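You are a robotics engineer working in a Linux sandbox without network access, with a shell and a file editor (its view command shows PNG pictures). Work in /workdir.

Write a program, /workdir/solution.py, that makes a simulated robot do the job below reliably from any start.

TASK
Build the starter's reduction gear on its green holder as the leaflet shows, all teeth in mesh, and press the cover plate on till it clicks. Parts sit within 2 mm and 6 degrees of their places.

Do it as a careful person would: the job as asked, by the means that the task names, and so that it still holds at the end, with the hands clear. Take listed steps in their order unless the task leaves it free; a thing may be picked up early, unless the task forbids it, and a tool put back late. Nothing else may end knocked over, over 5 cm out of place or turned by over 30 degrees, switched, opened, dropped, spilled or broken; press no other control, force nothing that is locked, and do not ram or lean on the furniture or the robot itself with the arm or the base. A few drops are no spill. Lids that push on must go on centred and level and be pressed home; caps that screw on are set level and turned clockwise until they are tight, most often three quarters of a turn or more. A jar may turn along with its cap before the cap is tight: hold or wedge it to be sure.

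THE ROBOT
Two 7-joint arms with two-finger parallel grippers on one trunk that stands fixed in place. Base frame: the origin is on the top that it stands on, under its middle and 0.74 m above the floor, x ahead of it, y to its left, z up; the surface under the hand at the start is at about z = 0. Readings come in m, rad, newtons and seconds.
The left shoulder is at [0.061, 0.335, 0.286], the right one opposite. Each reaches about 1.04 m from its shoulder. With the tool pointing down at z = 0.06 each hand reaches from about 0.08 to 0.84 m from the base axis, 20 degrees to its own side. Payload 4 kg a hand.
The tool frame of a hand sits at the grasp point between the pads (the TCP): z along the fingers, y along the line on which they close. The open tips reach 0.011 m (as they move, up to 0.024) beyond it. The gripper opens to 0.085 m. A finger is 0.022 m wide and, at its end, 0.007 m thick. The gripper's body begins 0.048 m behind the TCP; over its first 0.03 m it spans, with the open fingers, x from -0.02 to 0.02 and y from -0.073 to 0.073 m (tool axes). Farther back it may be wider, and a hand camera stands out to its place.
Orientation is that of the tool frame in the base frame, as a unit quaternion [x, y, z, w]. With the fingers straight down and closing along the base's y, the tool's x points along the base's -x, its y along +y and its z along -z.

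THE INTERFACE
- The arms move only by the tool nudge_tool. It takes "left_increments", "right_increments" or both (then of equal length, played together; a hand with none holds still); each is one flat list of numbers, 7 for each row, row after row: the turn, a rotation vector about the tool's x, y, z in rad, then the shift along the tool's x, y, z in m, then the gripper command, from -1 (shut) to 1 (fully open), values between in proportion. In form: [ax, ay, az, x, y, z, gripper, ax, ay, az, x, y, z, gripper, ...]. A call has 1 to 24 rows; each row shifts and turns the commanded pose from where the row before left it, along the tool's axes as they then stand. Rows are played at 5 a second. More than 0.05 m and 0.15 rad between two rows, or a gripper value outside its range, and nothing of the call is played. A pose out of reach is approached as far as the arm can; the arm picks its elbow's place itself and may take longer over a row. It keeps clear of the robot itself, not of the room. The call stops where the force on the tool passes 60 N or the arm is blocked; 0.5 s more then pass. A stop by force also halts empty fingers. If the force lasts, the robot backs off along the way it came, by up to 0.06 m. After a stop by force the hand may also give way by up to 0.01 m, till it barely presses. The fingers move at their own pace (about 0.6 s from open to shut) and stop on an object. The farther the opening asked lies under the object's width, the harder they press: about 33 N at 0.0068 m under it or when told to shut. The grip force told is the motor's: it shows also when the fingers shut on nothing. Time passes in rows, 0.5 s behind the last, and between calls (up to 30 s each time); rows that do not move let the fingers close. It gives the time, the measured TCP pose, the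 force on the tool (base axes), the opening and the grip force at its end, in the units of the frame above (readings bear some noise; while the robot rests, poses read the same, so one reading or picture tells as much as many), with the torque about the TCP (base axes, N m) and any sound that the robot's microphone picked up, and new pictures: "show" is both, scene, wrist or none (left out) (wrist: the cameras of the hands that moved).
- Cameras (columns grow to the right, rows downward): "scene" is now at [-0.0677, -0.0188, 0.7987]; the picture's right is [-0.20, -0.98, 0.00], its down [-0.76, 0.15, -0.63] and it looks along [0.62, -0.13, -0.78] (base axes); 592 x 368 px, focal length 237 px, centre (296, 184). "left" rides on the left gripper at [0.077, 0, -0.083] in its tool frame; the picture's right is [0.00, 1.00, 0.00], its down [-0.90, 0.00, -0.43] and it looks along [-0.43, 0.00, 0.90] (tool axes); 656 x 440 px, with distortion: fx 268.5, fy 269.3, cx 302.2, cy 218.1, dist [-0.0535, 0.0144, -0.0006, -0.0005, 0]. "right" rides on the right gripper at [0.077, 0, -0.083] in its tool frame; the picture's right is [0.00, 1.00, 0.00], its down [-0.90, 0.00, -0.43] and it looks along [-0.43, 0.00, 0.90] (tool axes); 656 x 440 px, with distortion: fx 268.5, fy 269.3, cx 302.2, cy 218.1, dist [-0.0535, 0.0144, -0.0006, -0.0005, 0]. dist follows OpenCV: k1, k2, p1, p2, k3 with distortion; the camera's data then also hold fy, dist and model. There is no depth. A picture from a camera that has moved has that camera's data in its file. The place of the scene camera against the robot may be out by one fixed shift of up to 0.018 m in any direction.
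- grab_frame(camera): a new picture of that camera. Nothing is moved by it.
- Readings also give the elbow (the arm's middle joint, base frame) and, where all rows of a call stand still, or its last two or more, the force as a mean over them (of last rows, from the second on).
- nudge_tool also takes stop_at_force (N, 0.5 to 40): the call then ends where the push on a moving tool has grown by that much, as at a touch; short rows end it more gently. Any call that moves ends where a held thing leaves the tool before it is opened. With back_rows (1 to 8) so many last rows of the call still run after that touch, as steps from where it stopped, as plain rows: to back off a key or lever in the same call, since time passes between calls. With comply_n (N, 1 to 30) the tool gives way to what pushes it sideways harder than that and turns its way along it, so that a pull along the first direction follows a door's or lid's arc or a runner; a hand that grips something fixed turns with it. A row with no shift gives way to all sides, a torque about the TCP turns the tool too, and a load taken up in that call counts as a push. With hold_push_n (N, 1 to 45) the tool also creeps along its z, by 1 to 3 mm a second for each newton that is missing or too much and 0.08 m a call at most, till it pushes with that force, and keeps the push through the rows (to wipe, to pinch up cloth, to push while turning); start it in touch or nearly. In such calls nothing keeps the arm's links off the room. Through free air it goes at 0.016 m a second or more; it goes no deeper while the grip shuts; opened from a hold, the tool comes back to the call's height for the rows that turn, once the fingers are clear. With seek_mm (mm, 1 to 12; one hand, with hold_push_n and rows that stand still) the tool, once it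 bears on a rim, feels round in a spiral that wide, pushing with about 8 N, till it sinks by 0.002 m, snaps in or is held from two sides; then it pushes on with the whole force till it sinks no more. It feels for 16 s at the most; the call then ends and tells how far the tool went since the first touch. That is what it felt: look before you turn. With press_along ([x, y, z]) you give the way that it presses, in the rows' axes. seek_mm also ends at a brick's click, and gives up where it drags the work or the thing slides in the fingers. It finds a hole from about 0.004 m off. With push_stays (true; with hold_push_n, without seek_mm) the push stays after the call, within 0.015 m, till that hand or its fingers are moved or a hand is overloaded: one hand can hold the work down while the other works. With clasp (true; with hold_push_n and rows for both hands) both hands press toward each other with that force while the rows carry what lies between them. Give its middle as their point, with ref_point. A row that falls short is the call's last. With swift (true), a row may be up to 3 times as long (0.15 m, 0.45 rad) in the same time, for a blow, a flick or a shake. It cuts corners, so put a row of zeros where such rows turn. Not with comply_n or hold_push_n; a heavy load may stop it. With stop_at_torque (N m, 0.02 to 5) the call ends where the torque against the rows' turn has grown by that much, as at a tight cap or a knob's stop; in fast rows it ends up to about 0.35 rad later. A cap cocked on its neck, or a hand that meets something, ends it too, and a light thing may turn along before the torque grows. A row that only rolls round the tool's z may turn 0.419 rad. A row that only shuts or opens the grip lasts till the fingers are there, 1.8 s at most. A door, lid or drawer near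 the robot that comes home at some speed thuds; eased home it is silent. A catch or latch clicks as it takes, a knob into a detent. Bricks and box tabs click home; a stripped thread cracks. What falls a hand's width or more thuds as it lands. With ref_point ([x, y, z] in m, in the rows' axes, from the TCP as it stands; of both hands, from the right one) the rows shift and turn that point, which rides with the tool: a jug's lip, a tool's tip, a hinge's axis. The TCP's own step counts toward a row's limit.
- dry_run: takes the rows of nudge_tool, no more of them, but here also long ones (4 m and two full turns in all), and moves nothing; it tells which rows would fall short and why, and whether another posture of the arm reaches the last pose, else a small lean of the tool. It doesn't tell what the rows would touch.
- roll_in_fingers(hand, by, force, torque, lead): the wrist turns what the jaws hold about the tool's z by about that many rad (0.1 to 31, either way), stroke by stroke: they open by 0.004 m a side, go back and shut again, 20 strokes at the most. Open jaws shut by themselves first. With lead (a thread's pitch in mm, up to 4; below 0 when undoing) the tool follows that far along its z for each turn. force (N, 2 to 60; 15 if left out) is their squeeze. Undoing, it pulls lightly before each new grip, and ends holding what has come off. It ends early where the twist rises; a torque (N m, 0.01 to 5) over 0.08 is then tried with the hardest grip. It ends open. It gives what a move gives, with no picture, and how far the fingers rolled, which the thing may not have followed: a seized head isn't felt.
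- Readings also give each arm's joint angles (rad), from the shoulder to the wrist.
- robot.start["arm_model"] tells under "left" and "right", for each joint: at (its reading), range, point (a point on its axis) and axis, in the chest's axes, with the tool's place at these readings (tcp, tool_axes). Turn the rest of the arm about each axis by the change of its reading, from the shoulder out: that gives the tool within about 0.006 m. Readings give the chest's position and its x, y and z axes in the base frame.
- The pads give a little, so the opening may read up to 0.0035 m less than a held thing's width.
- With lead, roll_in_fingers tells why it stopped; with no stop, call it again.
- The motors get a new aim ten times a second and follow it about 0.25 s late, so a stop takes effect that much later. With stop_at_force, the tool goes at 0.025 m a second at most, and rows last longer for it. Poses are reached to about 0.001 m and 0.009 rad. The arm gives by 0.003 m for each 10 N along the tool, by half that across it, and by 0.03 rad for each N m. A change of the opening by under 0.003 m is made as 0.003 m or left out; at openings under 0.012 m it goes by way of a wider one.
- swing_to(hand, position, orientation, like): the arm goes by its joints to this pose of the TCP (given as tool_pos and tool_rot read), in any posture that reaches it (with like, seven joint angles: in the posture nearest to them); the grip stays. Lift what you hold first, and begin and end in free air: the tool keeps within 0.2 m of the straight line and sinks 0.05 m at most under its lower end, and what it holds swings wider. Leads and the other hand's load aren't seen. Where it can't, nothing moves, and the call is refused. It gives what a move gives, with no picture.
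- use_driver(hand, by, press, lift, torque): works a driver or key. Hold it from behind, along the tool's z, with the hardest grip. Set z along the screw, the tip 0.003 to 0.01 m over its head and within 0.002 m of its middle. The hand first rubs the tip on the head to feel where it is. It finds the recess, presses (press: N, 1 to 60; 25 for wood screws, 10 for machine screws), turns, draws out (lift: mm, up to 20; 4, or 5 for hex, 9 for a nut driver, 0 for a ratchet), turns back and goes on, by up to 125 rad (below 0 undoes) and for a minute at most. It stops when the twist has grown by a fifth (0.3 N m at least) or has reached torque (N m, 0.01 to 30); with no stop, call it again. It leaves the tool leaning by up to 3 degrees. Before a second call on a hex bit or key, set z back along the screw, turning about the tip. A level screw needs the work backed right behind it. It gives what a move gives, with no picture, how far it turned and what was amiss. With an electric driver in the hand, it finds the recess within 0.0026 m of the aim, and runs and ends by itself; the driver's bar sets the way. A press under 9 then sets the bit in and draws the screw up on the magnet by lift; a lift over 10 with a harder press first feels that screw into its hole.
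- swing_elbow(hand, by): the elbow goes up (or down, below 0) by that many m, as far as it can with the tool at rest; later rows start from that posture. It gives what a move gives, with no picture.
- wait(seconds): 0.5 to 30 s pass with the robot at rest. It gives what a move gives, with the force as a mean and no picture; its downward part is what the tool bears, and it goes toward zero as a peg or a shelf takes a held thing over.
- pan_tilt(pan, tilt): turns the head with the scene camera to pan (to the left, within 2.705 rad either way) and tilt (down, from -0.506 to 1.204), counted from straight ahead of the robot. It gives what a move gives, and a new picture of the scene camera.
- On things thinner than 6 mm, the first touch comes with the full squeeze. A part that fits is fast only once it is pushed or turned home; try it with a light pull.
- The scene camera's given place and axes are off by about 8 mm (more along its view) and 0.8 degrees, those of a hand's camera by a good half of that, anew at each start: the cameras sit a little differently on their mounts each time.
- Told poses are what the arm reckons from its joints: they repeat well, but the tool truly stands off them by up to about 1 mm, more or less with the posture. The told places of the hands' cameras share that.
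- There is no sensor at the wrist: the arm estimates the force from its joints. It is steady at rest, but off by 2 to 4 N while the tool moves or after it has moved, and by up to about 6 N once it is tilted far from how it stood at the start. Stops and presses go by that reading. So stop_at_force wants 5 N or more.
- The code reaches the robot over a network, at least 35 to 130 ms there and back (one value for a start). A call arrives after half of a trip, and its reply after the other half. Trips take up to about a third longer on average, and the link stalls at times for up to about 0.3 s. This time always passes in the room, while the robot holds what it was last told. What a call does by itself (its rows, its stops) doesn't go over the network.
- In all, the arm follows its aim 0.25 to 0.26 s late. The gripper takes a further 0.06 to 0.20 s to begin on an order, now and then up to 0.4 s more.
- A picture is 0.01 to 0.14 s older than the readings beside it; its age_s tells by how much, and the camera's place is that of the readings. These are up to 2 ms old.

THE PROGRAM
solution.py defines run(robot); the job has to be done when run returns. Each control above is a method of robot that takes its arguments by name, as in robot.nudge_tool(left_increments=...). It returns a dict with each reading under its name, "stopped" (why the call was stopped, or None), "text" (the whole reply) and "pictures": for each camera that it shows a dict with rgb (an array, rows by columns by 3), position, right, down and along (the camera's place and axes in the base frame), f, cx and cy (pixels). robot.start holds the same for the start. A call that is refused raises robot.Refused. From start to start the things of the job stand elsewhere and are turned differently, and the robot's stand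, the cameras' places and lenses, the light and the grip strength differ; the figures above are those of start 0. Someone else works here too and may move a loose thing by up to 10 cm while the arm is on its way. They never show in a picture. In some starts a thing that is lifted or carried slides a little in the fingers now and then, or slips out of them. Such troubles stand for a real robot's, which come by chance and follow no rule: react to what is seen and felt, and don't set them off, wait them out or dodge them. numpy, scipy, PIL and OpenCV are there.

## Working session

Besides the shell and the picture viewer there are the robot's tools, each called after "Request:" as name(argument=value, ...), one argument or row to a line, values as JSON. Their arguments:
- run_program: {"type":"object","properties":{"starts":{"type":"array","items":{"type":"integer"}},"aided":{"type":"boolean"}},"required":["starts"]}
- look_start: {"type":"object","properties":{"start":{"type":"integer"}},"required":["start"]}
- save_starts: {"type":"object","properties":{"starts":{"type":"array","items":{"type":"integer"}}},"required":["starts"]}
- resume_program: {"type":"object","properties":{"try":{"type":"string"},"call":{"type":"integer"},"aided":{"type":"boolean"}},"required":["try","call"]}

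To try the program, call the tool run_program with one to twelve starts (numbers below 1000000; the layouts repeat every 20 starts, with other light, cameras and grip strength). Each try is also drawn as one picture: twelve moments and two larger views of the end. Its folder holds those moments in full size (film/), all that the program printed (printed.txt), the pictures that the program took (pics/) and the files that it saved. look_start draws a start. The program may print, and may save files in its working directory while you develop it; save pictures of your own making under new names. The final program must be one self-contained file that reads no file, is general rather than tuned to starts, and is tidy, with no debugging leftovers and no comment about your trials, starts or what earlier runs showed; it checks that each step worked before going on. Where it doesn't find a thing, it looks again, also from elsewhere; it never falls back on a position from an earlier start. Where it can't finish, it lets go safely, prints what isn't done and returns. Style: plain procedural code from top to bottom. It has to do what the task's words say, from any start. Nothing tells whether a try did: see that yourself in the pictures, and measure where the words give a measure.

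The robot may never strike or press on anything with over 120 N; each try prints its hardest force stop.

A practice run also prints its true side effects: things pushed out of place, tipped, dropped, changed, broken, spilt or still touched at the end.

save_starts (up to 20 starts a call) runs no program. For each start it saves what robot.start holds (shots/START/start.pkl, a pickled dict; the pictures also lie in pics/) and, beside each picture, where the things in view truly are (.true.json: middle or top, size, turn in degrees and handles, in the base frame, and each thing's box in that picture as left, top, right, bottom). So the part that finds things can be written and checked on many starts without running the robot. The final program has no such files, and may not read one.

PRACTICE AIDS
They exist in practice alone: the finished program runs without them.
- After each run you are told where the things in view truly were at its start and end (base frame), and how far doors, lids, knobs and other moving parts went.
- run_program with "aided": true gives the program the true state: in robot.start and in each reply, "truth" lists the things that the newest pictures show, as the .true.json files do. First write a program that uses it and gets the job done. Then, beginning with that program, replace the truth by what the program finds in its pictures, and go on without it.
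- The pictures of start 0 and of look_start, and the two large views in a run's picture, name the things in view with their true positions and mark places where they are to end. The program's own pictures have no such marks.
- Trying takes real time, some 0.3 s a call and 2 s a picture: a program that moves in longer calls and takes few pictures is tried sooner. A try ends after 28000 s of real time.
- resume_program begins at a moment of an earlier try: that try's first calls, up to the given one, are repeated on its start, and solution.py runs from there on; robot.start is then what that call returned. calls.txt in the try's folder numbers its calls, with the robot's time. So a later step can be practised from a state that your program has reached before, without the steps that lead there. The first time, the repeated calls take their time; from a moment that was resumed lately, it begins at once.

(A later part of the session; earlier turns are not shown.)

Request:
run_program(
  starts=[52,53,54,55,56,57,58,59,60,61,62,63],
  aided=true,
)

```text
start 52: the program ran to its end; ended at 1546 s after 763 calls; force stops 0; side effects: none; picture: runs/041_start52/film.png
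truly, at the start (base frame, m): gear case middle [0.11, -0.013, 0.022], turned -178.0 degrees; planet carrier middle [0.058, 0.128, 0.04], turned 115.0 degrees; ring gear middle [0.215, 0.251, 0.007], turned -40.0 degrees; sun gear middle [0.383, 0.193, 0.08], turned -91.0 degrees; planet bush middle [0.378, -0.046, 0.006], turned -119.0 degrees; planet gear middle [0.33, 0.07, 0.006], turned -26.0 degrees; gear damper middle [0.331, -0.287, 0.007], turned 136.0 degrees; planet gear middle [0.161, -0.213, 0.006], turned 0.0 degrees; gear damper middle [0.231, -0.283, 0.007], turned 48.0 degrees; planet bush middle [0.292, -0.341, 0.006], turned 128.0 degrees; planet gear middle [0.17, -0.347, 0.006], turned 44.0 degrees; cover plate middle [0.309, -0.187, 0.007], turned -53.0 degrees; gear leaflet middle [0.53, 0.029, 0.133], turned -89.0 degrees; wooden shaft block middle [0.384, 0.233, 0.032], turned -91.0 degrees
truly, at the end (base frame, m): gear case middle [0.264, -0.04, 0.07], turned -90.0 degrees; planet carrier middle [0.257, -0.04, 0.051], turned 105.0 degrees; ring gear middle [0.252, -0.04, 0.085], turned -90.0 degrees; sun gear middle [0.383, 0.193, 0.08], turned -91.0 degrees; planet bush middle [0.338, -0.058, 0.006], turned 157.0 degrees; planet gear middle [0.33, 0.07, 0.006], turned -26.0 degrees; planet bush middle [0.271, -0.053, 0.083], turned -14.0 degrees; planet gear middle [0.161, -0.213, 0.006], turned 0.0 degrees; gear damper middle [0.278, -0.003, 0.085], turned -120.0 degrees; planet bush middle [0.262, -0.022, 0.083], turned 130.0 degrees; planet gear middle [0.17, -0.347, 0.006], turned 44.0 degrees; cover plate middle [0.309, -0.187, 0.007], turned -53.0 degrees; bearing sleeve middle [0.177, 0.625, 0.005], turned -90.0 degrees;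 large bearing middle [0.247, 0.625, 0.006], turned -90.0 degrees; brush box middle [0.25, 0.488, 0.01], turned -75.0 degrees; small rectifier middle [0.364, 0.577, 0.01], turned -80.0 degrees
Not done. Still to be built in: bush, planet, planet, planet, sun, cover.

start 53: the program ran to its end; ended at 976 s after 588 calls; force stops 0; side effects: none; picture: runs/041_start53/film.png
truly, at the start (base frame, m): gear case middle [0.267, 0.236, 0.022], turned 81.0 degrees; planet carrier middle [0.454, 0.155, 0.04], turned 43.0 degrees; ring gear middle [0.325, 0.406, 0.007], turned 162.0 degrees; sun gear middle [0.454, 0.251, 0.08], turned -85.0 degrees; gear damper middle [0.42, -0.025, 0.007], turned -1.0 degrees; planet gear middle [0.2, 0.075, 0.006], turned -14.0 degrees; planet bush middle [0.468, 0.067, 0.006], turned -153.0 degrees; planet gear middle [0.444, -0.134, 0.006], turned 81.0 degrees; gear damper middle [0.37, -0.291, 0.007], turned 64.0 degrees; planet bush middle [0.326, -0.064, 0.006], turned 85.0 degrees; planet gear middle [0.388, -0.074, 0.006], turned -111.0 degrees; cover plate middle [0.249, -0.273, 0.007], turned 84.0 degrees; wooden shaft block middle [0.45, 0.29, 0.032], turned -85.0 degrees; gear leaflet middle [0.631, 0.06, 0.133], turned -90.0 degrees; end cover middle [0.462, 0.535, 0.024], turned -100.0 degrees; blue regulator middle [0.352, 0.521, 0.01], turned -102.0 degrees
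truly, at the end (base frame, m): gear case middle [0.364, 0.06, 0.07], turned -90.0 degrees; planet carrier middle [0.357, 0.06, 0.051], turned 28.0 degrees; ring gear middle [0.36, 0.064, 0.085], turned 149.0 degrees; sun gear middle [0.357, 0.059, 0.094], turned -85.0 degrees; gear damper middle [0.378, 0.023, 0.085], turned -60.0 degrees; gear damper middle [0.314, 0.06, 0.085], turned -180.0 degrees; gear damper middle [0.379, 0.097, 0.085], turned 59.0 degrees; cover plate middle [0.357, 0.06, 0.099], turned 81.0 degrees; housing nut middle [0.245, 0.665, 0.006], turned -90.0 degrees; bearing sleeve middle [0.277, 0.725, 0.005], turned -90.0 degrees; large bearing middle [0.347, 0.725, 0.006], turned -90.0 degrees; small bearing middle [0.352, 0.66, 0.004], turned -90.0 degrees; terminal bush middle [0.297, 0.54, 0.012], turned -90.0 degrees; brush box middle [0.35, 0.588, 0.01], turned -75.0 degrees; orange t-shirt middle [0.342, -0.845, 0.002], its own corners (two of the hem, then the upper outer ends) [[0.103, -1.218, 0.002], [0.6, -1.205, 0.002], [0.699, -0.653, 0.001], [-0.025, -0.672, 0.001]], the middle of its top edge [0.334, -0.531, 0.002], 100% lying open; blue regulator middle [0.352, 0.521, 0.01], turned -102.0 degrees
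The gear is built and its cover has clicked on.

start 54: the program ran to its end; ended at 1274 s after 777 calls; force stops 0; side effects: none; picture: runs/041_start54/film.png
truly, at the start (base frame, m): gear case middle [0.365, 0.177, 0.022], turned -81.0 degrees; planet carrier middle [0.299, 0.065, 0.04], turned -138.0 degrees; ring gear middle [0.387, 0.34, 0.007], turned -145.0 degrees; sun gear middle [0.486, 0.157, 0.08], turned -87.0 degrees; gear damper middle [0.498, -0.069, 0.007], turned 88.0 degrees; planet gear middle [0.226, -0.048, 0.006], turned 102.0 degrees; gear damper middle [0.265, -0.162, 0.007], turned 173.0 degrees; planet bush middle [0.241, -0.299, 0.006], turned -120.0 degrees; planet gear middle [0.447, -0.18, 0.006], turned 138.0 degrees; gear damper middle [0.239, -0.011, 0.007], turned -112.0 degrees; planet gear middle [0.226, -0.187, 0.006], turned -144.0 degrees; cover plate middle [0.436, -0.285, 0.007], turned 163.0 degrees; wooden shaft block middle [0.483, 0.196, 0.032], turned -87.0 degrees; gear leaflet middle [0.631, 0.01, 0.133], turned -90.0 degrees; end cover middle [0.462, 0.485, 0.024], turned -100.0 degrees; blue regulator middle [0.352, 0.471, 0.01], turned -102.0 degrees
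truly, at the end (base frame, m): gear case middle [0.364, 0.01, 0.07], turned -90.0 degrees; planet carrier middle [0.357, 0.01, 0.051], turned -147.0 degrees; ring gear middle [0.36, 0.015, 0.085], turned 150.0 degrees; sun gear middle [0.358, 0.01, 0.094], turned -86.0 degrees; gear damper middle [0.314, 0.01, 0.085], turned -179.0 degrees; planet bush middle [0.367, -0.006, 0.083], turned 25.0 degrees; planet gear middle [0.367, -0.006, 0.083], turned 107.0 degrees; gear damper middle [0.378, 0.047, 0.085], turned -120.0 degrees; planet bush middle [0.366, 0.027, 0.083], turned -124.0 degrees; planet gear middle [0.338, 0.008, 0.083], turned 140.0 degrees; gear damper middle [0.378, -0.027, 0.085], turned -60.0 degrees; planet bush middle [0.338, 0.008, 0.083], turned -11.0 degrees; planet gear middle [0.366, 0.027, 0.083], turned -130.0 degrees; cover plate middle [0.357, 0.01, 0.099], turned 165.0 degrees; bearing sleeve middle [0.277, 0.675, 0.005], turned -90.0 degrees; large bearing middle [0.347, 0.675, 0.006], turned -90.0 degrees
The gear is built and its cover has clicked on.

start 55: the program ran to its end; ended at 901 s after 587 calls; force stops 0; side effects: none; picture: runs/041_start55/film.png
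truly, at the start (base frame, m): gear case middle [0.22, 0.168, 0.022], turned 146.0 degrees; planet carrier middle [0.457, 0.267, 0.041], turned -132.0 degrees; ring gear middle [0.284, 0.354, 0.007], turned -15.0 degrees; sun gear middle [0.416, 0.2, 0.08], turned -91.0 degrees; gear damper middle [0.356, 0.177, 0.007], turned -133.0 degrees; planet gear middle [0.218, -0.152, 0.006], turned -10.0 degrees; gear damper middle [0.401, -0.056, 0.007], turned -163.0 degrees; planet bush middle [0.421, -0.115, 0.006], turned 102.0 degrees; planet gear middle [0.52, -0.234, 0.006], turned 109.0 degrees; gear damper middle [0.317, -0.145, 0.007], turned 17.0 degrees; planet bush middle [0.462, 0.044, 0.006], turned -117.0 degrees; planet gear middle [0.335, -0.21, 0.006], turned 113.0 degrees; cover plate middle [0.418, -0.194, 0.007], turned -98.0 degrees; gear leaflet middle [0.622, 0.076, 0.133], turned -90.0 degrees; wooden shaft block middle [0.416, 0.239, 0.032], turned -91.0 degrees
truly, at the end (base frame, m): gear case middle [0.364, 0.06, 0.07], turned -90.0 degrees; planet carrier middle [0.357, 0.061, 0.051], turned -127.0 degrees; ring gear middle [0.352, 0.06, 0.085], turned -90.0 degrees; sun gear middle [0.357, 0.06, 0.094], turned -92.0 degrees; gear damper middle [0.378, 0.098, 0.085], turned -120.0 degrees; planet bush middle [0.34, 0.053, 0.083], turned -50.0 degrees; planet gear middle [0.34, 0.053, 0.083], turned -11.0 degrees; gear damper middle [0.314, 0.06, 0.085], turned -180.0 degrees; planet bush middle [0.359, 0.079, 0.083], turned 104.0 degrees; planet gear middle [0.359, 0.079, 0.083], turned 113.0 degrees; gear damper middle [0.379, 0.024, 0.085], turned -60.0 degrees; planet bush middle [0.372, 0.049, 0.083], turned -115.0 degrees; planet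 gear middle [0.372, 0.049, 0.083], turned 113.0 degrees; cover plate middle [0.357, 0.06, 0.099], turned -97.0 degrees; bearing sleeve middle [0.277, 0.725, 0.005], turned -90.0 degrees; large bearing middle [0.347, 0.725, 0.006], turned -90.0 degrees
The gear is built and its cover has clicked on.

start 56: the program ran to its end; ended at 1310 s after 783 calls; force stops 0; side effects: none; picture: runs/041_start56/film.png
truly, at the start (base frame, m): gear case middle [0.216, 0.182, 0.022], turned -152.0 degrees; planet carrier middle [0.448, 0.259, 0.04], turned -76.0 degrees; ring gear middle [0.224, 0.016, 0.007], turned 167.0 degrees; sun gear middle [0.353, 0.154, 0.08], turned -88.0 degrees; gear damper middle [0.282, -0.114, 0.007], turned 127.0 degrees; planet bush middle [0.476, -0.371, 0.006], turned -18.0 degrees; planet gear middle [0.459, 0.105, 0.006], turned -94.0 degrees; gear damper middle [0.316, -0.317, 0.007], turned 83.0 degrees; planet bush middle [0.26, -0.15, 0.006], turned -98.0 degrees; planet gear middle [0.22, -0.158, 0.006], turned 155.0 degrees; gear damper middle [0.499, -0.025, 0.007], turned -72.0 degrees; planet gear middle [0.503, 0.049, 0.006], turned 39.0 degrees; cover plate middle [0.394, -0.166, 0.007], turned -90.0 degrees; end cover middle [0.462, 0.435, 0.024], turned -100.0 degrees; wooden shaft block middle [0.351, 0.194, 0.032], turned -88.0 degrees; blue regulator middle [0.352, 0.421, 0.01], turned -102.0 degrees
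truly, at the end (base frame, m): gear case middle [0.364, -0.04, 0.07], turned -90.0 degrees; ring gear middle [0.36, -0.035, 0.085], turned 150.0 degrees; sun gear middle [0.357, -0.04, 0.094], turned -82.0 degrees; gear damper middle [0.379, -0.077, 0.085], turned 119.0 degrees; planet gear middle [0.347, -0.024, 0.083], turned -92.0 degrees; gear damper middle [0.314, -0.04, 0.085], turned -180.0 degrees; gear damper middle [0.378, -0.003, 0.085], turned -120.0 degrees; cover plate middle [0.357, -0.04, 0.099], turned -97.0 degrees; bearing sleeve middle [0.277, 0.625, 0.005], turned -90.0 degrees; large bearing middle [0.347, 0.625, 0.006], turned -90.0 degrees; small bearing middle [0.352, 0.56, 0.004], turned -90.0 degrees; brush box middle [0.35, 0.488, 0.01], turned -75.0 degrees; terminal bush middle [0.297, 0.44, 0.012], turned -90.0 degrees; orange t-shirt middle [0.342, -0.945, 0.002], its own corners (two of the hem, then the upper outer ends) [[0.103, -1.318, 0.002], [0.6, -1.305, 0.002], [0.699, -0.753, 0.001], [-0.025, -0.772, 0.001]], the middle of its top edge [0.334, -0.631, 0.002], 100% lying open; small rectifier middle [0.464, 0.577, 0.01], turned -80.0 degrees; blue regulator middle [0.352, 0.421, 0.01], turned -102.0 degrees
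The gear is built and its cover has clicked on.

start 57: the program ran to its end; ended at 1162 s after 735 calls; force stops 0; side effects: none; picture: runs/041_start57/film.png
truly, at the start (base frame, m): gear case middle [0.296, 0.196, 0.022], turned -54.0 degrees; planet carrier middle [0.292, 0.113, 0.018], turned -122.0 degrees; ring gear middle [0.191, 0.044, 0.007], turned -8.0 degrees; sun gear middle [0.425, 0.262, 0.08], turned -100.0 degrees; gear damper middle [0.215, -0.072, 0.007], turned 158.0 degrees; planet bush middle [0.301, -0.337, 0.006], turned -143.0 degrees; planet gear middle [0.445, -0.184, 0.006], turned 22.0 degrees; gear damper middle [0.426, -0.234, 0.007], turned 41.0 degrees; planet bush middle [0.348, -0.097, 0.006], turned 18.0 degrees; planet gear middle [0.356, -0.162, 0.006], turned -149.0 degrees; gear damper middle [0.296, -0.165, 0.007], turned -137.0 degrees; planet bush middle [0.249, -0.069, 0.006], turned -19.0 degrees; planet gear middle [0.216, -0.282, 0.006], turned 75.0 degrees; cover plate middle [0.155, -0.195, 0.007], turned -20.0 degrees; wooden shaft block middle [0.432, 0.301, 0.032], turned -100.0 degrees; gear leaflet middle [0.631, 0.01, 0.133], turned -90.0 degrees
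truly, at the end (base frame, m): gear case middle [0.365, 0.01, 0.07], turned -90.0 degrees; planet carrier middle [0.358, 0.01, 0.051], turned -68.0 degrees; ring gear middle [0.36, 0.006, 0.085], turned 30.0 degrees; sun gear middle [0.358, 0.01, 0.094], turned -102.0 degrees; gear damper middle [0.379, 0.047, 0.085], turned -120.0 degrees; gear damper middle [0.379, -0.027, 0.085], turned 119.0 degrees; gear damper middle [0.315, 0.01, 0.085], turned 0.0 degrees; cover plate middle [0.358, 0.01, 0.099], turned -18.0 degrees; bearing sleeve middle [0.277, 0.675, 0.005], turned -90.0 degrees; large bearing middle [0.347, 0.675, 0.006], turned -90.0 degrees; small bearing middle [0.352, 0.61, 0.004], turned -90.0 degrees; brush box middle [0.35, 0.538, 0.01], turned -75.0 degrees; terminal bush middle [0.297, 0.49, 0.012], turned -90.0 degrees; orange t-shirt middle [0.342, -0.895, 0.002], its own corners (two of the hem, then the upper outer ends) [[0.103, -1.268, 0.002], [0.6, -1.255, 0.002], [0.699, -0.703, 0.001], [-0.025, -0.722, 0.001]], the middle of its top edge [0.334, -0.581, 0.002], 100% lying open; blue regulator middle [0.352, 0.471, 0.01], turned -102.0 degrees; small rectifier middle [0.464, 0.627, 0.01], turned -80.0 degrees
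The gear is built and its cover has clicked on.

start 58: the program ran to its end; ended at 1554 s after 726 calls; force stops 0; side effects: none; picture: runs/041_start58/film.png
truly, at the start (base frame, m): gear case middle [0.404, 0.206, 0.022], turned 167.0 degrees; planet carrier middle [0.34, 0.434, 0.04], turned 177.0 degrees; ring gear middle [0.613, 0.242, 0.007], turned 40.0 degrees; sun gear middle [0.498, 0.1, 0.08], turned -127.0 degrees; gear damper middle [0.248, 0.208, 0.007], turned -83.0 degrees; planet gear middle [0.292, -0.078, 0.006], turned -142.0 degrees; gear damper middle [0.215, 0.151, 0.007], turned -74.0 degrees; planet bush middle [0.197, -0.171, 0.006], turned 9.0 degrees; planet gear middle [0.226, -0.104, 0.006], turned 180.0 degrees; planet gear middle [0.406, -0.003, 0.006], turned -55.0 degrees; cover plate middle [-0.025, 0.182, 0.007], turned -122.0 degrees; gear leaflet middle [0.487, -0.119, 0.133], turned -134.0 degrees; wooden shaft block middle [0.522, 0.132, 0.032], turned -127.0 degrees; terminal cap middle [0.535, 0.455, 0.008], turned -135.0 degrees; blue regulator middle [0.617, 0.402, 0.01], turned -147.0 degrees; terminal bush middle [0.592, 0.455, 0.012], turned -135.0 degrees
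truly, at the end (base frame, m): gear case middle [0.3, 0.067, 0.07], turned -135.0 degrees; planet carrier middle [0.295, 0.072, 0.051], turned 168.0 degrees; ring gear middle [0.299, 0.073, 0.087], turned -76.0 degrees; sun gear middle [0.498, 0.1, 0.08], turned -127.0 degrees; planet bush middle [0.035, 0.091, 0.006], turned -134.0 degrees; planet gear middle [0.292, -0.078, 0.006], turned -142.0 degrees; gear damper middle [0.264, 0.103, 0.085], turned -46.0 degrees; planet bush middle [0.197, -0.171, 0.006], turned 9.0 degrees; planet gear middle [0.226, -0.104, 0.006], turned 180.0 degrees; gear damper middle [0.283, 0.031, 0.085], turned 75.0 degrees; planet bush middle [0.189, 0.184, 0.006], turned -11.0 degrees; planet gear middle [0.406, -0.003, 0.006], turned -55.0 degrees; cover plate middle [-0.025, 0.182, 0.007], turned -122.0 degrees; terminal cap middle [0.535, 0.455, 0.008], turned -135.0 degrees; terminal nut middle [0.567, 0.501, 0.005], turned -135.0 degrees; terminal bush middle [0.592, 0.455, 0.012], turned -135.0 degrees
Not done. Still to be built in: ring, bush, bush, bush, planet, planet, planet, sun, cover.

start 59: the program ran to its end; ended at 812 s after 513 calls; force stops 0; side effects: none; picture: runs/041_start59/film.png
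truly, at the start (base frame, m): gear case middle [0.242, 0.164, 0.022], turned -30.0 degrees; planet carrier middle [0.467, 0.132, 0.04], turned 39.0 degrees; ring gear middle [0.265, 0.312, 0.007], turned 15.0 degrees; sun gear middle [0.444, 0.221, 0.08], turned -84.0 degrees; gear damper middle [0.386, 0.12, 0.007], turned 160.0 degrees; planet bush middle [0.382, -0.319, 0.006], turned 104.0 degrees; planet gear middle [0.267, -0.081, 0.006], turned 101.0 degrees; gear damper middle [0.316, -0.104, 0.007], turned -140.0 degrees; planet bush middle [0.474, -0.042, 0.006], turned -114.0 degrees; planet gear middle [0.108, -0.034, 0.006], turned -121.0 degrees; gear damper middle [0.395, -0.217, 0.007], turned 127.0 degrees; planet bush middle [0.309, -0.152, 0.006], turned -74.0 degrees; planet gear middle [0.215, -0.021, 0.006], turned 68.0 degrees; cover plate middle [0.43, -0.128, 0.007], turned 146.0 degrees; gear leaflet middle [0.631, 0.01, 0.133], turned -90.0 degrees; wooden shaft block middle [0.439, 0.261, 0.032], turned -84.0 degrees
truly, at the end (base frame, m): gear case middle [0.364, 0.01, 0.07], turned -90.0 degrees; ring gear middle [0.359, 0.006, 0.085], turned 30.0 degrees; sun gear middle [0.357, 0.01, 0.094], turned -81.0 degrees; gear damper middle [0.314, 0.01, 0.085], turned -180.0 degrees; gear damper middle [0.379, -0.027, 0.085], turned -60.0 degrees; gear damper middle [0.378, 0.048, 0.085], turned 60.0 degrees; planet gear middle [0.375, 0.011, 0.083], turned 66.0 degrees; cover plate middle [0.357, 0.01, 0.099], turned 150.0 degrees; bearing sleeve middle [0.277, 0.675, 0.005], turned -90.0 degrees; large bearing middle [0.347, 0.675, 0.006], turned -90.0 degrees; small bearing middle [0.352, 0.61, 0.004], turned -90.0 degrees; brush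 box middle [0.35, 0.538, 0.01], turned -75.0 degrees; terminal bush middle [0.297, 0.49, 0.012], turned -90.0 degrees; orange t-shirt middle [0.342, -0.895, 0.002], its own corners (two of the hem, then the upper outer ends) [[0.103, -1.268, 0.002], [0.6, -1.255, 0.002], [0.699, -0.703, 0.001], [-0.025, -0.722, 0.001]], the middle of its top edge [0.334, -0.581, 0.002], 100% lying open; blue regulator middle [0.352, 0.471, 0.01], turned -102.0 degrees; small rectifier middle [0.464, 0.627, 0.01], turned -80.0 degrees
The gear is built and its cover has clicked on.

start 60: the program ran to its end; ended at 1256 s after 746 calls; force stops 0; side effects: none; picture: runs/041_start60/film.png
truly, at the start (base frame, m): gear case middle [0.328, 0.108, 0.022], turned -125.0 degrees; planet carrier middle [0.504, 0.296, 0.04], turned 7.0 degrees; ring gear middle [0.463, 0.056, 0.007], turned -96.0 degrees; sun gear middle [0.463, 0.144, 0.08], turned -95.0 degrees; planet bush middle [0.37, -0.158, 0.006], turned -1.0 degrees; planet gear middle [0.467, -0.048, 0.006], turned 75.0 degrees; planet bush middle [0.322, -0.183, 0.006], turned -165.0 degrees; planet gear middle [0.243, -0.255, 0.006], turned -161.0 degrees; gear damper middle [0.26, -0.311, 0.007], turned 170.0 degrees; planet gear middle [0.406, -0.19, 0.006], turned 170.0 degrees; cover plate middle [0.462, -0.367, 0.007], turned -30.0 degrees; wooden shaft block middle [0.466, 0.184, 0.032], turned -95.0 degrees; gear leaflet middle [0.625, -0.002, 0.133], turned -91.0 degrees; end cover middle [0.462, 0.435, 0.024], turned -100.0 degrees
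truly, at the end (base frame, m): gear case middle [0.364, -0.04, 0.07], turned -90.0 degrees; planet carrier middle [0.357, -0.04, 0.051], turned -151.0 degrees; ring gear middle [0.352, -0.04, 0.085], turned -90.0 degrees; sun gear middle [0.357, -0.039, 0.094], turned -128.0 degrees; gear damper middle [0.314, -0.04, 0.085], turned -180.0 degrees; planet bush middle [0.367, -0.024, 0.083], turned -3.0 degrees; planet gear middle [0.338, -0.039, 0.083], turned 73.0 degrees; gear damper middle [0.378, -0.002, 0.085], turned 60.0 degrees; planet bush middle [0.338, -0.039, 0.083], turned -161.0 degrees; planet gear middle [0.366, -0.056, 0.083], turned -169.0 degrees; gear damper middle [0.378, -0.077, 0.085], turned 120.0 degrees; planet bush middle [0.366, -0.056, 0.083], turned -74.0 degrees; planet gear middle [0.367, -0.024, 0.083], turned 175.0 degrees; cover plate middle [0.357, -0.04, 0.099], turned -34.0 degrees; bearing sleeve middle [0.277, 0.625, 0.005], turned -90.0 degrees; large bearing middle [0.347, 0.625, 0.006], turned -90.0 degrees
The gear is built and its cover has clicked on.

start 61: the program ran to its end; ended at 1171 s after 686 calls; force stops 0; side effects: none; picture: runs/041_start61/film.png
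truly, at the start (base frame, m): gear case middle [0.18, 0.183, 0.022], turned 150.0 degrees; planet carrier middle [0.212, -0.004, 0.04], turned 59.0 degrees; ring gear middle [0.321, 0.269, 0.007], turned -98.0 degrees; sun gear middle [0.462, 0.161, 0.08], turned -91.0 degrees; gear damper middle [0.339, 0.166, 0.007], turned 83.0 degrees; planet bush middle [0.309, 0.092, 0.006], turned 163.0 degrees; planet gear middle [0.227, -0.251, 0.006], turned 38.0 degrees; gear damper middle [0.477, -0.059, 0.007], turned -94.0 degrees; planet bush middle [0.289, -0.289, 0.006], turned 58.0 degrees; planet gear middle [0.356, -0.137, 0.006], turned 19.0 degrees; gear damper middle [0.226, -0.085, 0.007], turned -13.0 degrees; planet bush middle [0.455, -0.231, 0.006], turned 30.0 degrees; planet gear middle [0.311, -0.202, 0.006], turned -24.0 degrees; cover plate middle [0.409, -0.369, 0.007], turned 88.0 degrees; wooden shaft block middle [0.462, 0.2, 0.032], turned -91.0 degrees; gear leaflet middle [0.619, -0.023, 0.133], turned -94.0 degrees
truly, at the end (base frame, m): gear case middle [0.364, -0.039, 0.07], turned -90.0 degrees; planet carrier middle [0.357, -0.039, 0.051], turned 48.0 degrees; ring gear middle [0.352, -0.039, 0.085], turned -90.0 degrees; sun gear middle [0.357, -0.039, 0.094], turned -80.0 degrees; gear damper middle [0.379, -0.077, 0.085], turned 120.0 degrees; planet bush middle [0.353, -0.057, 0.083], turned 156.0 degrees; planet gear middle [0.354, -0.058, 0.083], turned 38.0 degrees; gear damper middle [0.379, -0.002, 0.085], turned -120.0 degrees; planet bush middle [0.343, -0.027, 0.083], turned 54.0 degrees; planet gear middle [0.375, -0.034, 0.083], turned 26.0 degrees; gear damper middle [0.315, -0.039, 0.085], turned 0.0 degrees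; planet bush middle [0.375, -0.034, 0.083], turned 35.0 degrees; planet gear middle [0.343, -0.027, 0.083], turned -42.0 degrees; cover plate middle [0.357, -0.039, 0.099], turned 83.0 degrees; bearing sleeve middle [0.277, 0.625, 0.005], turned -90.0 degrees; large bearing middle [0.347, 0.625, 0.006], turned -90.0 degrees
The gear is built and its cover has clicked on.

start 62: the program ran to its end; ended at 1299 s after 766 calls; force stops 0; side effects: none; picture: runs/041_start62/film.png
truly, at the start (base frame, m): gear case middle [0.2, 0.2, 0.022], turned 123.0 degrees; planet carrier middle [0.432, 0.046, 0.04], turned -109.0 degrees; ring gear middle [0.305, 0.353, 0.007], turned -180.0 degrees; sun gear middle [0.418, 0.166, 0.08], turned -55.0 degrees; planet gear middle [0.054, -0.067, 0.006], turned 136.0 degrees; planet gear middle [0.094, -0.184, 0.006], turned 122.0 degrees; gear damper middle [0.275, 0.103, 0.007], turned -57.0 degrees; planet gear middle [0.309, -0.2, 0.006], turned 85.0 degrees; cover plate middle [0.41, -0.168, 0.007], turned -71.0 degrees; wooden shaft block middle [0.395, 0.198, 0.032], turned -55.0 degrees; gear leaflet middle [0.581, 0.001, 0.133], turned -89.0 degrees; end cover middle [0.412, 0.485, 0.024], turned -100.0 degrees; blue regulator middle [0.302, 0.47, 0.01], turned -102.0 degrees; terminal bush middle [0.247, 0.49, 0.012], turned -90.0 degrees
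truly, at the end (base frame, m): gear case middle [0.314, 0.01, 0.07], turned -90.0 degrees; ring gear middle [0.31, 0.014, 0.085], turned 150.0 degrees; sun gear middle [0.307, 0.01, 0.094], turned -51.0 degrees; gear damper middle [0.329, -0.028, 0.085], turned 120.0 degrees; gear damper middle [0.329, 0.047, 0.085], turned -120.0 degrees; planet gear middle [0.294, -0.003, 0.083], turned 136.0 degrees; gear damper middle [0.264, 0.009, 0.085], turned 180.0 degrees; cover plate middle [0.307, 0.01, 0.099], turned -68.0 degrees; large bearing middle [0.297, 0.675, 0.006], turned -90.0 degrees; small bearing middle [0.302, 0.61, 0.004], turned -90.0 degrees; brush box middle [0.3, 0.538, 0.01], turned -75.0 degrees; orange t-shirt middle [0.292, -0.895, 0.002], its own corners (two of the hem, then the upper outer ends) [[0.053, -1.269, 0.002], [0.55, -1.256, 0.002], [0.649, -0.703, 0.001], [-0.075, -0.722, 0.001]], the middle of its top edge [0.283, -0.582, 0.002], 100% lying open; small rectifier middle [0.414, 0.627, 0.01], turned -80.0 degrees; blue regulator middle [0.302, 0.47, 0.01], turned -102.0 degrees; end cover middle [0.412, 0.485, 0.024], turned -100.0 degrees; drive end housing middle [0.247, 1.027, 0.05], turned -82.0 degrees
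The gear is built and its cover has clicked on.

start 63: the program ran to its end; ended at 1120 s after 882 calls; force stops 0; side effects: none; picture: runs/041_start63/film.png
truly, at the start (base frame, m): gear case middle [0.263, 0.201, 0.022], turned -47.0 degrees; planet carrier middle [0.485, 0.06, 0.04], turned 80.0 degrees; ring gear middle [0.28, 0.367, 0.007], turned -83.0 degrees; sun gear middle [0.473, 0.227, 0.08], turned -82.0 degrees; gear damper middle [0.185, -0.299, 0.007], turned -122.0 degrees; planet bush middle [0.17, 0.016, 0.006], turned -134.0 degrees; planet gear middle [0.263, -0.073, 0.006], turned 106.0 degrees; gear damper middle [0.266, -0.167, 0.007], turned 96.0 degrees; planet bush middle [0.432, 0.096, 0.006], turned 92.0 degrees; planet gear middle [0.382, 0.107, 0.006], turned 179.0 degrees; planet bush middle [0.474, -0.09, 0.006], turned -41.0 degrees; planet gear middle [0.26, 0.021, 0.006], turned -136.0 degrees; cover plate middle [0.397, -0.195, 0.007], turned 132.0 degrees; wooden shaft block middle [0.467, 0.266, 0.032], turned -82.0 degrees; gear leaflet middle [0.632, 0.041, 0.133], turned -90.0 degrees; end cover middle [0.462, 0.485, 0.024], turned -100.0 degrees
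truly, at the end (base frame, m): gear case middle [0.364, 0.01, 0.07], turned -90.0 degrees; ring gear middle [0.36, 0.015, 0.085], turned 149.0 degrees; sun gear middle [0.357, 0.01, 0.094], turned -86.0 degrees; cover plate middle [0.357, 0.01, 0.099], turned 128.0 degrees; bearing sleeve middle [0.277, 0.675, 0.005], turned -90.0 degrees; housing nut middle [0.245, 0.615, 0.006], turned -90.0 degrees; housing nut middle [0.292, 0.62, 0.006], turned -90.0 degrees; housing nut middle [0.249, 0.57, 0.006], turned -90.0 degrees; large bearing middle [0.347, 0.675, 0.006], turned -90.0 degrees; housing nut middle [0.297, 0.575, 0.006], turned -90.0 degrees; small bearing middle [0.352, 0.61, 0.004], turned -90.0 degrees; terminal nut middle [0.247, 0.505, 0.005], turned -90.0 degrees; terminal bush middle [0.297, 0.49, 0.012], turned -90.0 degrees; brush box middle [0.35, 0.538, 0.01], turned -75.0 degrees; orange t-shirt middle [0.342, -0.895, 0.002], its own corners (two of the hem, then the upper outer ends) [[0.103, -1.269, 0.002], [0.6, -1.256, 0.002], [0.699, -0.703, 0.001], [-0.025, -0.722, 0.001]], the middle of its top edge [0.333, -0.582, 0.002], 100% lying open; terminal cap middle [0.257, 0.45, 0.008], turned -90.0 degrees
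The gear is built and its cover has clicked on.
```

```bash
cd /workdir && ls && cat ev.sh lg.sh && ./ev.sh 041_start52 | tail -80
```

```text
ba.py
base0.py
build.sh
cal0.pkl
cal1_0.02.pkl
cal1_1e-06.pkl
chk.py
cs.py
dev
drops.pkl
dv.py
e.py
ed1.py
ed10.py
ed2.py
ed3.py
ed4.py
ed5.py
ed6.py
ed7.py
ed8.py
ed9.py
ev.sh
ex
lay.py
lg.sh
lib.py
located.pkl
located_all.pkl
located_none.pkl
lying.pkl
m1.py
m2.py
m3.py
m4.py
m5.py
m6.py
m7.py
mk.sh
mod.py
o1.txt
o2.txt
off.py
pics
pr.sh
resume.txt
rs.py
rs.sh
runs
seed.txt
sheet.py
shots
solution.py
src
src_029
src_032
src_040
start0
stop.txt
sub.py
t1.py
t10.py
t11.py
t12.py
t13.py
t14.py
t15.py
t16.py
t17.py
t18.py
t2.py
t20.py
t21.py
t22.py
t23.py
t24.py
t25.py
t26.py
t27.py
t28.py
t29.py
t3.py
t30.py
t31.py
t32.py
t33.py
t34.py
t35.py
t36.py
t37.py
t38.py
t39.py
t4.py
t40.py
t41.py
t42.py
t5.py
t6.py
t7.py
t8.py
t9.py
tab.py
xb.py
xv.py
#!/bin/bash
# ev.sh RUN [FROM TO]: only the unusual events
W=400 ./lg.sh $1 ${2:-0} ${3:-99999} "DRY\|covers" | grep "DROPPED\|left the tool\|ABOUT\|LOCATE\|CLEAR\|COAXED\|PUT DOWN\|BUILT.*False\|grasp False\|insert False\|seen [a-z]* 0.[0-4]\|press False\|None$\|askew\|lying\|blank\|STOCK [A-Z]" | sed 's/STOCK \([A-Za-z]*\).*/STOCK \1/; s/ e (.*) F \[[^]]*\]//; s/{} *the held thing left the tool.*/SLIP/; s/ -\?0\.00[0-9] -\?0\.00[0-9])/)/g; s/\([0-9]\)\.[0-9] /\1 /g; s/  */ /g' | tail -n +2 | cut -c1-${W:-130}
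#!/bin/bash
# lg.sh RUN FROM TO [pattern to drop]
awk -v a=${2:-0} -v b=${3:-99999} '{n=substr($1,2)+0; if(n>=a&&n<=b)print}' /workdir/runs/$1/log.txt | grep -v "${4:-zzzz}" | sed "s/np.float64//; s/ -\?0.000 -\?0.000)/)/g; s/{'stop_at_force': \([0-9]*\)}/sf\1/; s/row [0-9]* (\(left\|right\) hand)://; s/the force on the tool changed by as much.*/TOUCH/; s/ [0-9]*s\] */] /; s/'//g" | cut -c1-${W:-190}
[136] play move l (215 -61 143 | 1.644) w 0 SLIP
[149] LOCATE damper 0.24 [229.72 -24.23 81.07] tilt 150 TRUE [([0.218, -0.11, 0.004], 90)]
[149] CLEAR False
[154] ABOUT (215 -61 143 | 1.644) damper(330,-287)0.90 damper(-17,-146)0.83 damper(160,392)0.59 damper-lying(218,-111)0.79 suspect
[163] grasp False w 19 None
[165] revisit damper (330 -287 -0 | 2.376) -> (damper-lying, (359 -371 -0 | 5.327), (0.83))
[166] choose damper-lying (right, (367 -382 26 | -4.098 -0.800 0.000), 1, 16.2, 28.2, deep 2.0)
[168] revisit damper-lying (359 -371 -0 | 5.327) -> (damper-lying, (359 -371 -0 | 5.322), (0.85))
[169] choose damper-lying (right, (367 -383 26 | -4.102 -0.800 -0.000), 1, 16.2, 28.2, deep 2.0)
[187] PUT DOWN None
[223] choose damper-lying (left, (219 -119 27 | 1.734 -0.600 -0.000), 2, 16.2, 28.2, deep 2.6)
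[227] revisit damper-lying (218 -110 -0 | 1.734) -> (damper-lying, (218 -110 -0 | 1.736), (0.8))
[228] choose damper-lying (left, (219 -119 27 | 1.736 -0.600 0.000), 2, 16.2, 28.2, deep 2.6)
[244] PUT DOWN None
[245] choose damper-lying (left, (53 -180 25 | 3.142 0.800 0.000), 1, 16.2, 28.2, deep 2.0)
[247] revisit damper-lying (67 -180 -1 | 3.142) -> (damper, (-16 -145 -1 | 2.246), (0.79))
[324] STOCK False
[324] ring(218,255)0.83 sun(383,193)0.84 cover(309,-187)0.84 bush(160,-141)0.96 bush(377,-46)0.93 bush(292,-341)0.96 planet(161,-2
[327] choose damper-lying (left, (53 -181 26 | 3.148 0.800 0.000), 1, 16.2, 28.2, deep 2.0)
[331] revisit damper-lying (66 -181 -0 | 3.148) -> (damper-lying, (67 -180 -0 | 3.127), (0.6))
[332] choose damper-lying (left, (53 -180 26 | 3.127 0.800 0.000), 1, 16.2, 28.2, deep 2.0)
[339] DROPPED damper grasp (53 -180 34 | 3.140 0.799 -0.003) w 8.4
[348] ABOUT (53 -180 34 | 3.140 0.799 -0.003) damper-lying(68,-180)0.67 suspects (16,-302)0.50 (-9,-335)0.40 (-30,-345)0.39
[349] choose damper-lying (left, (54 -180 25 | 3.170 0.800 0.000), 1, 16.2, 28.2, deep 2.0)
[351] revisit damper-lying (67 -180 -0 | 3.170) -> (damper-lying, (67 -180 -0 | 9.404), (0.56))
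[352] choose damper-lying (left, (53 -179 25 | 3.121 0.800 0.000), 1, 16.2, 28.2, deep 2.0)
[368] PUT DOWN None
[476] revisit bush (376 -45 -0 | 0.000) -> None
[481] ABOUT (376 -45 -0 | 0.000) bush(292,-341)0.96 suspects (352,192)0.68 (352,207)0.63 (367,199)0.60
[556] STOCK False
[563] LOCATE bush 0.27 [398.65 160. 9.69] tilt 89 TRUE []
[569] LOCATE bush 0.20 [392.56 207.96 63.53] tilt 70 TRUE []
[575] LOCATE bush 0.24 [391.26 207.46 62.32] tilt 77 TRUE []
[635] STOCK True
[645] LOCATE bush 0.28 [384.65 262 61.07] tilt 82 TRUE []
[652] LOCATE bush 0.30 [394.42 291.28 59 ] tilt 86 TRUE []
[659] LOCATE bush 0.28 [383 170.94 0.17] tilt 89 TRUE []
[720] STOCK True
[730] LOCATE bush 0.38 [408.18 217.41 64.07] tilt 86 TRUE []
[737] LOCATE bush 0.48 [385.27 261.92 61.33] tilt 80 TRUE []
[741] choose bush-askew (left, (386 268 85 | 2.187 0.546 0.212), 1, (12.0), np.float64(21.4), deep 5.3)
[748] grasp False w 22 None
[759] LOCATE bush 0.29 [399 170.86 -0.11] tilt 89 TRUE []
[759] BUILT bush False real 1970
```

```bash
cd /workdir && ./ev.sh 041_start58 | tail -80
```

```text
[64] DROPPED case grasp (397 175 64 | -3.380) w 8.1
[86] insert False (0 -1 26 | -0.009)
[95] PUT DOWN None
[214] DROPPED damper seat (265 120 142 | -3.228) w 0.0
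[222] LOCATE damper 0.20 [266.48 97.92 85.38] tilt 155 TRUE [([0.264, 0.103, 0.085], 0)]
[222] CLEAR False
[227] ABOUT (265 120 142 | -3.228) damper(122,-179)0.77 damper-lying(282,191)0.75 damper(488,101)0.69 suspects 
[228] choose damper-lying (right, (281 191 26 | -0.941), 2, 14.2, 26.2, deep 5.0)
[230] revisit damper-lying (281 191 -1 | 3.771) -> (damper-lying, (281 191 -1 | 3.775), (0.81))
[231] choose damper-lying (right, (281 191 26 | -0.937), 2, 14.2, 26.2, deep 5.0)
[247] PUT DOWN None
[248] choose damper-lying (right, (136 84 26 | -2.356), 2, 14.2, 26.2, deep 5.0)
[250] revisit damper-lying (136 84 -1 | 2.356) -> (damper-lying, (136 84 -1 | 2.365), (0.8))
[251] choose damper-lying (right, (126 93 25 | -0.777 -0.800 0.000), 1, 16.2, 28.2, deep 2.0)
[270] PUT DOWN None
[273] revisit damper (160 10 -1 | 5.498) -> (damper-lying, (174 1 -1 | 5.509), (0.79))
[274] choose damper-lying (right, (184 -8 25 | -0.774 0.800 0.000), 1, 16.2, 28.2, deep 2.0)
[279] grasp False w 28 None
[281] revisit damper-lying (174 1 -1 | 5.509) -> (damper-lying, (174 1 -1 | 5.516), (0.81))
[282] choose damper-lying (right, (184 -8 25 | -0.767 0.800 -0.000), 1, 16.2, 28.2, deep 2.0)
[288] grasp False w 28 None
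[290] revisit damper-lying (174 1 -1 | 5.516) -> (damper-lying, (174 1 -1 | 5.495), (0.81))
[291] choose damper-lying (right, (184 -8 25 | -0.788 0.800 0.000), 1, 16.2, 28.2, deep 2.0)
[296] grasp False w 28 None
[298] revisit damper-lying (174 1 -1 | 5.495) -> (damper-lying, (174 1 -1 | 5.508), (0.8))
[299] choose damper-lying (right, (184 -8 25 | -0.775 0.800 0.000), 1, 16.2, 28.2, deep 2.0)
[304] grasp False w 28 None
[310] LOCATE damper 0.73 [174.64 1.01 2.65] tilt 88 TRUE [([0.174, 0.001, 0.004], 90)]
[311] choose damper-askew (right, (176 -1 25 | -3.907 0.022 -0.014), 1, (16.2), np.float64(25.9), deep 5.6)
[328] PUT DOWN [111.14 158 5.85]
[334] ABOUT (111 158 5 | ) damper(122,-179)0.77 damper(488,101)0.69 damper-lying(117,160)0.71 suspects (-31,326)0.46
[369] choose damper-lying (left, (130 160 25 | 3.166 -0.800 0.000), 1, 16.2, 28.2, deep 2.0)
[371] revisit damper-lying (117 160 -1 | 0.025) -> (damper-lying, (117 159 -0 | 0.024), (0.78))
[372] choose damper-lying (left, (131 160 26 | 3.165 -0.800 0.000), 1, 16.2, 28.2, deep 2.0)
[391] PUT DOWN None
[439] DROPPED ring seat (435 148 135 | 2.786) w 62.3
[446] ABOUT (435 148 135 | 2.786) ring(479,284)0.83 suspects 
[470] play move l (294 72 128 | 2.360) w 58 SLIP
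[470] press False 
[478] LOCATE ring 0.42 [294 71.62 83 ] tilt 6 TRUE [([0.3, 0.074, 0.087], 180)]
[478] choose ring-askew None
[488] COAXED
[494] LOCATE ring 0.41 [294.34 71.47 83.78] tilt 6 TRUE [([0.3, 0.074, 0.087], 180)]
[494] choose ring-askew None
[504] COAXED
[510] LOCATE ring 0.42 [294.28 71.48 83.34] tilt 6 TRUE [([0.3, 0.074, 0.087], 180)]
[510] choose ring-askew None
[520] COAXED
[526] LOCATE ring 0.41 [293.38 71.86 82.02] tilt 167 TRUE [([0.3, 0.074, 0.087], 180)]
[526] choose ring-askew None
[536] COAXED
[542] LOCATE ring 0.43 [294.17 71.78 84 ] tilt 4 TRUE [([0.3, 0.074, 0.087], 180)]
[542] choose ring-askew None
[551] COAXED
[557] LOCATE ring 0.45 [294.28 71.64 85.23] tilt 5 TRUE [([0.299, 0.073, 0.087], 180)]
[557] choose ring-askew None
[567] COAXED
[567] CLEAR False
[573] ABOUT (294 72 128 | 2.360) suspects 
[616] STOCK False
[675] STOCK True
[714] STOCK True
[723] BUILT ring False real 2240
```

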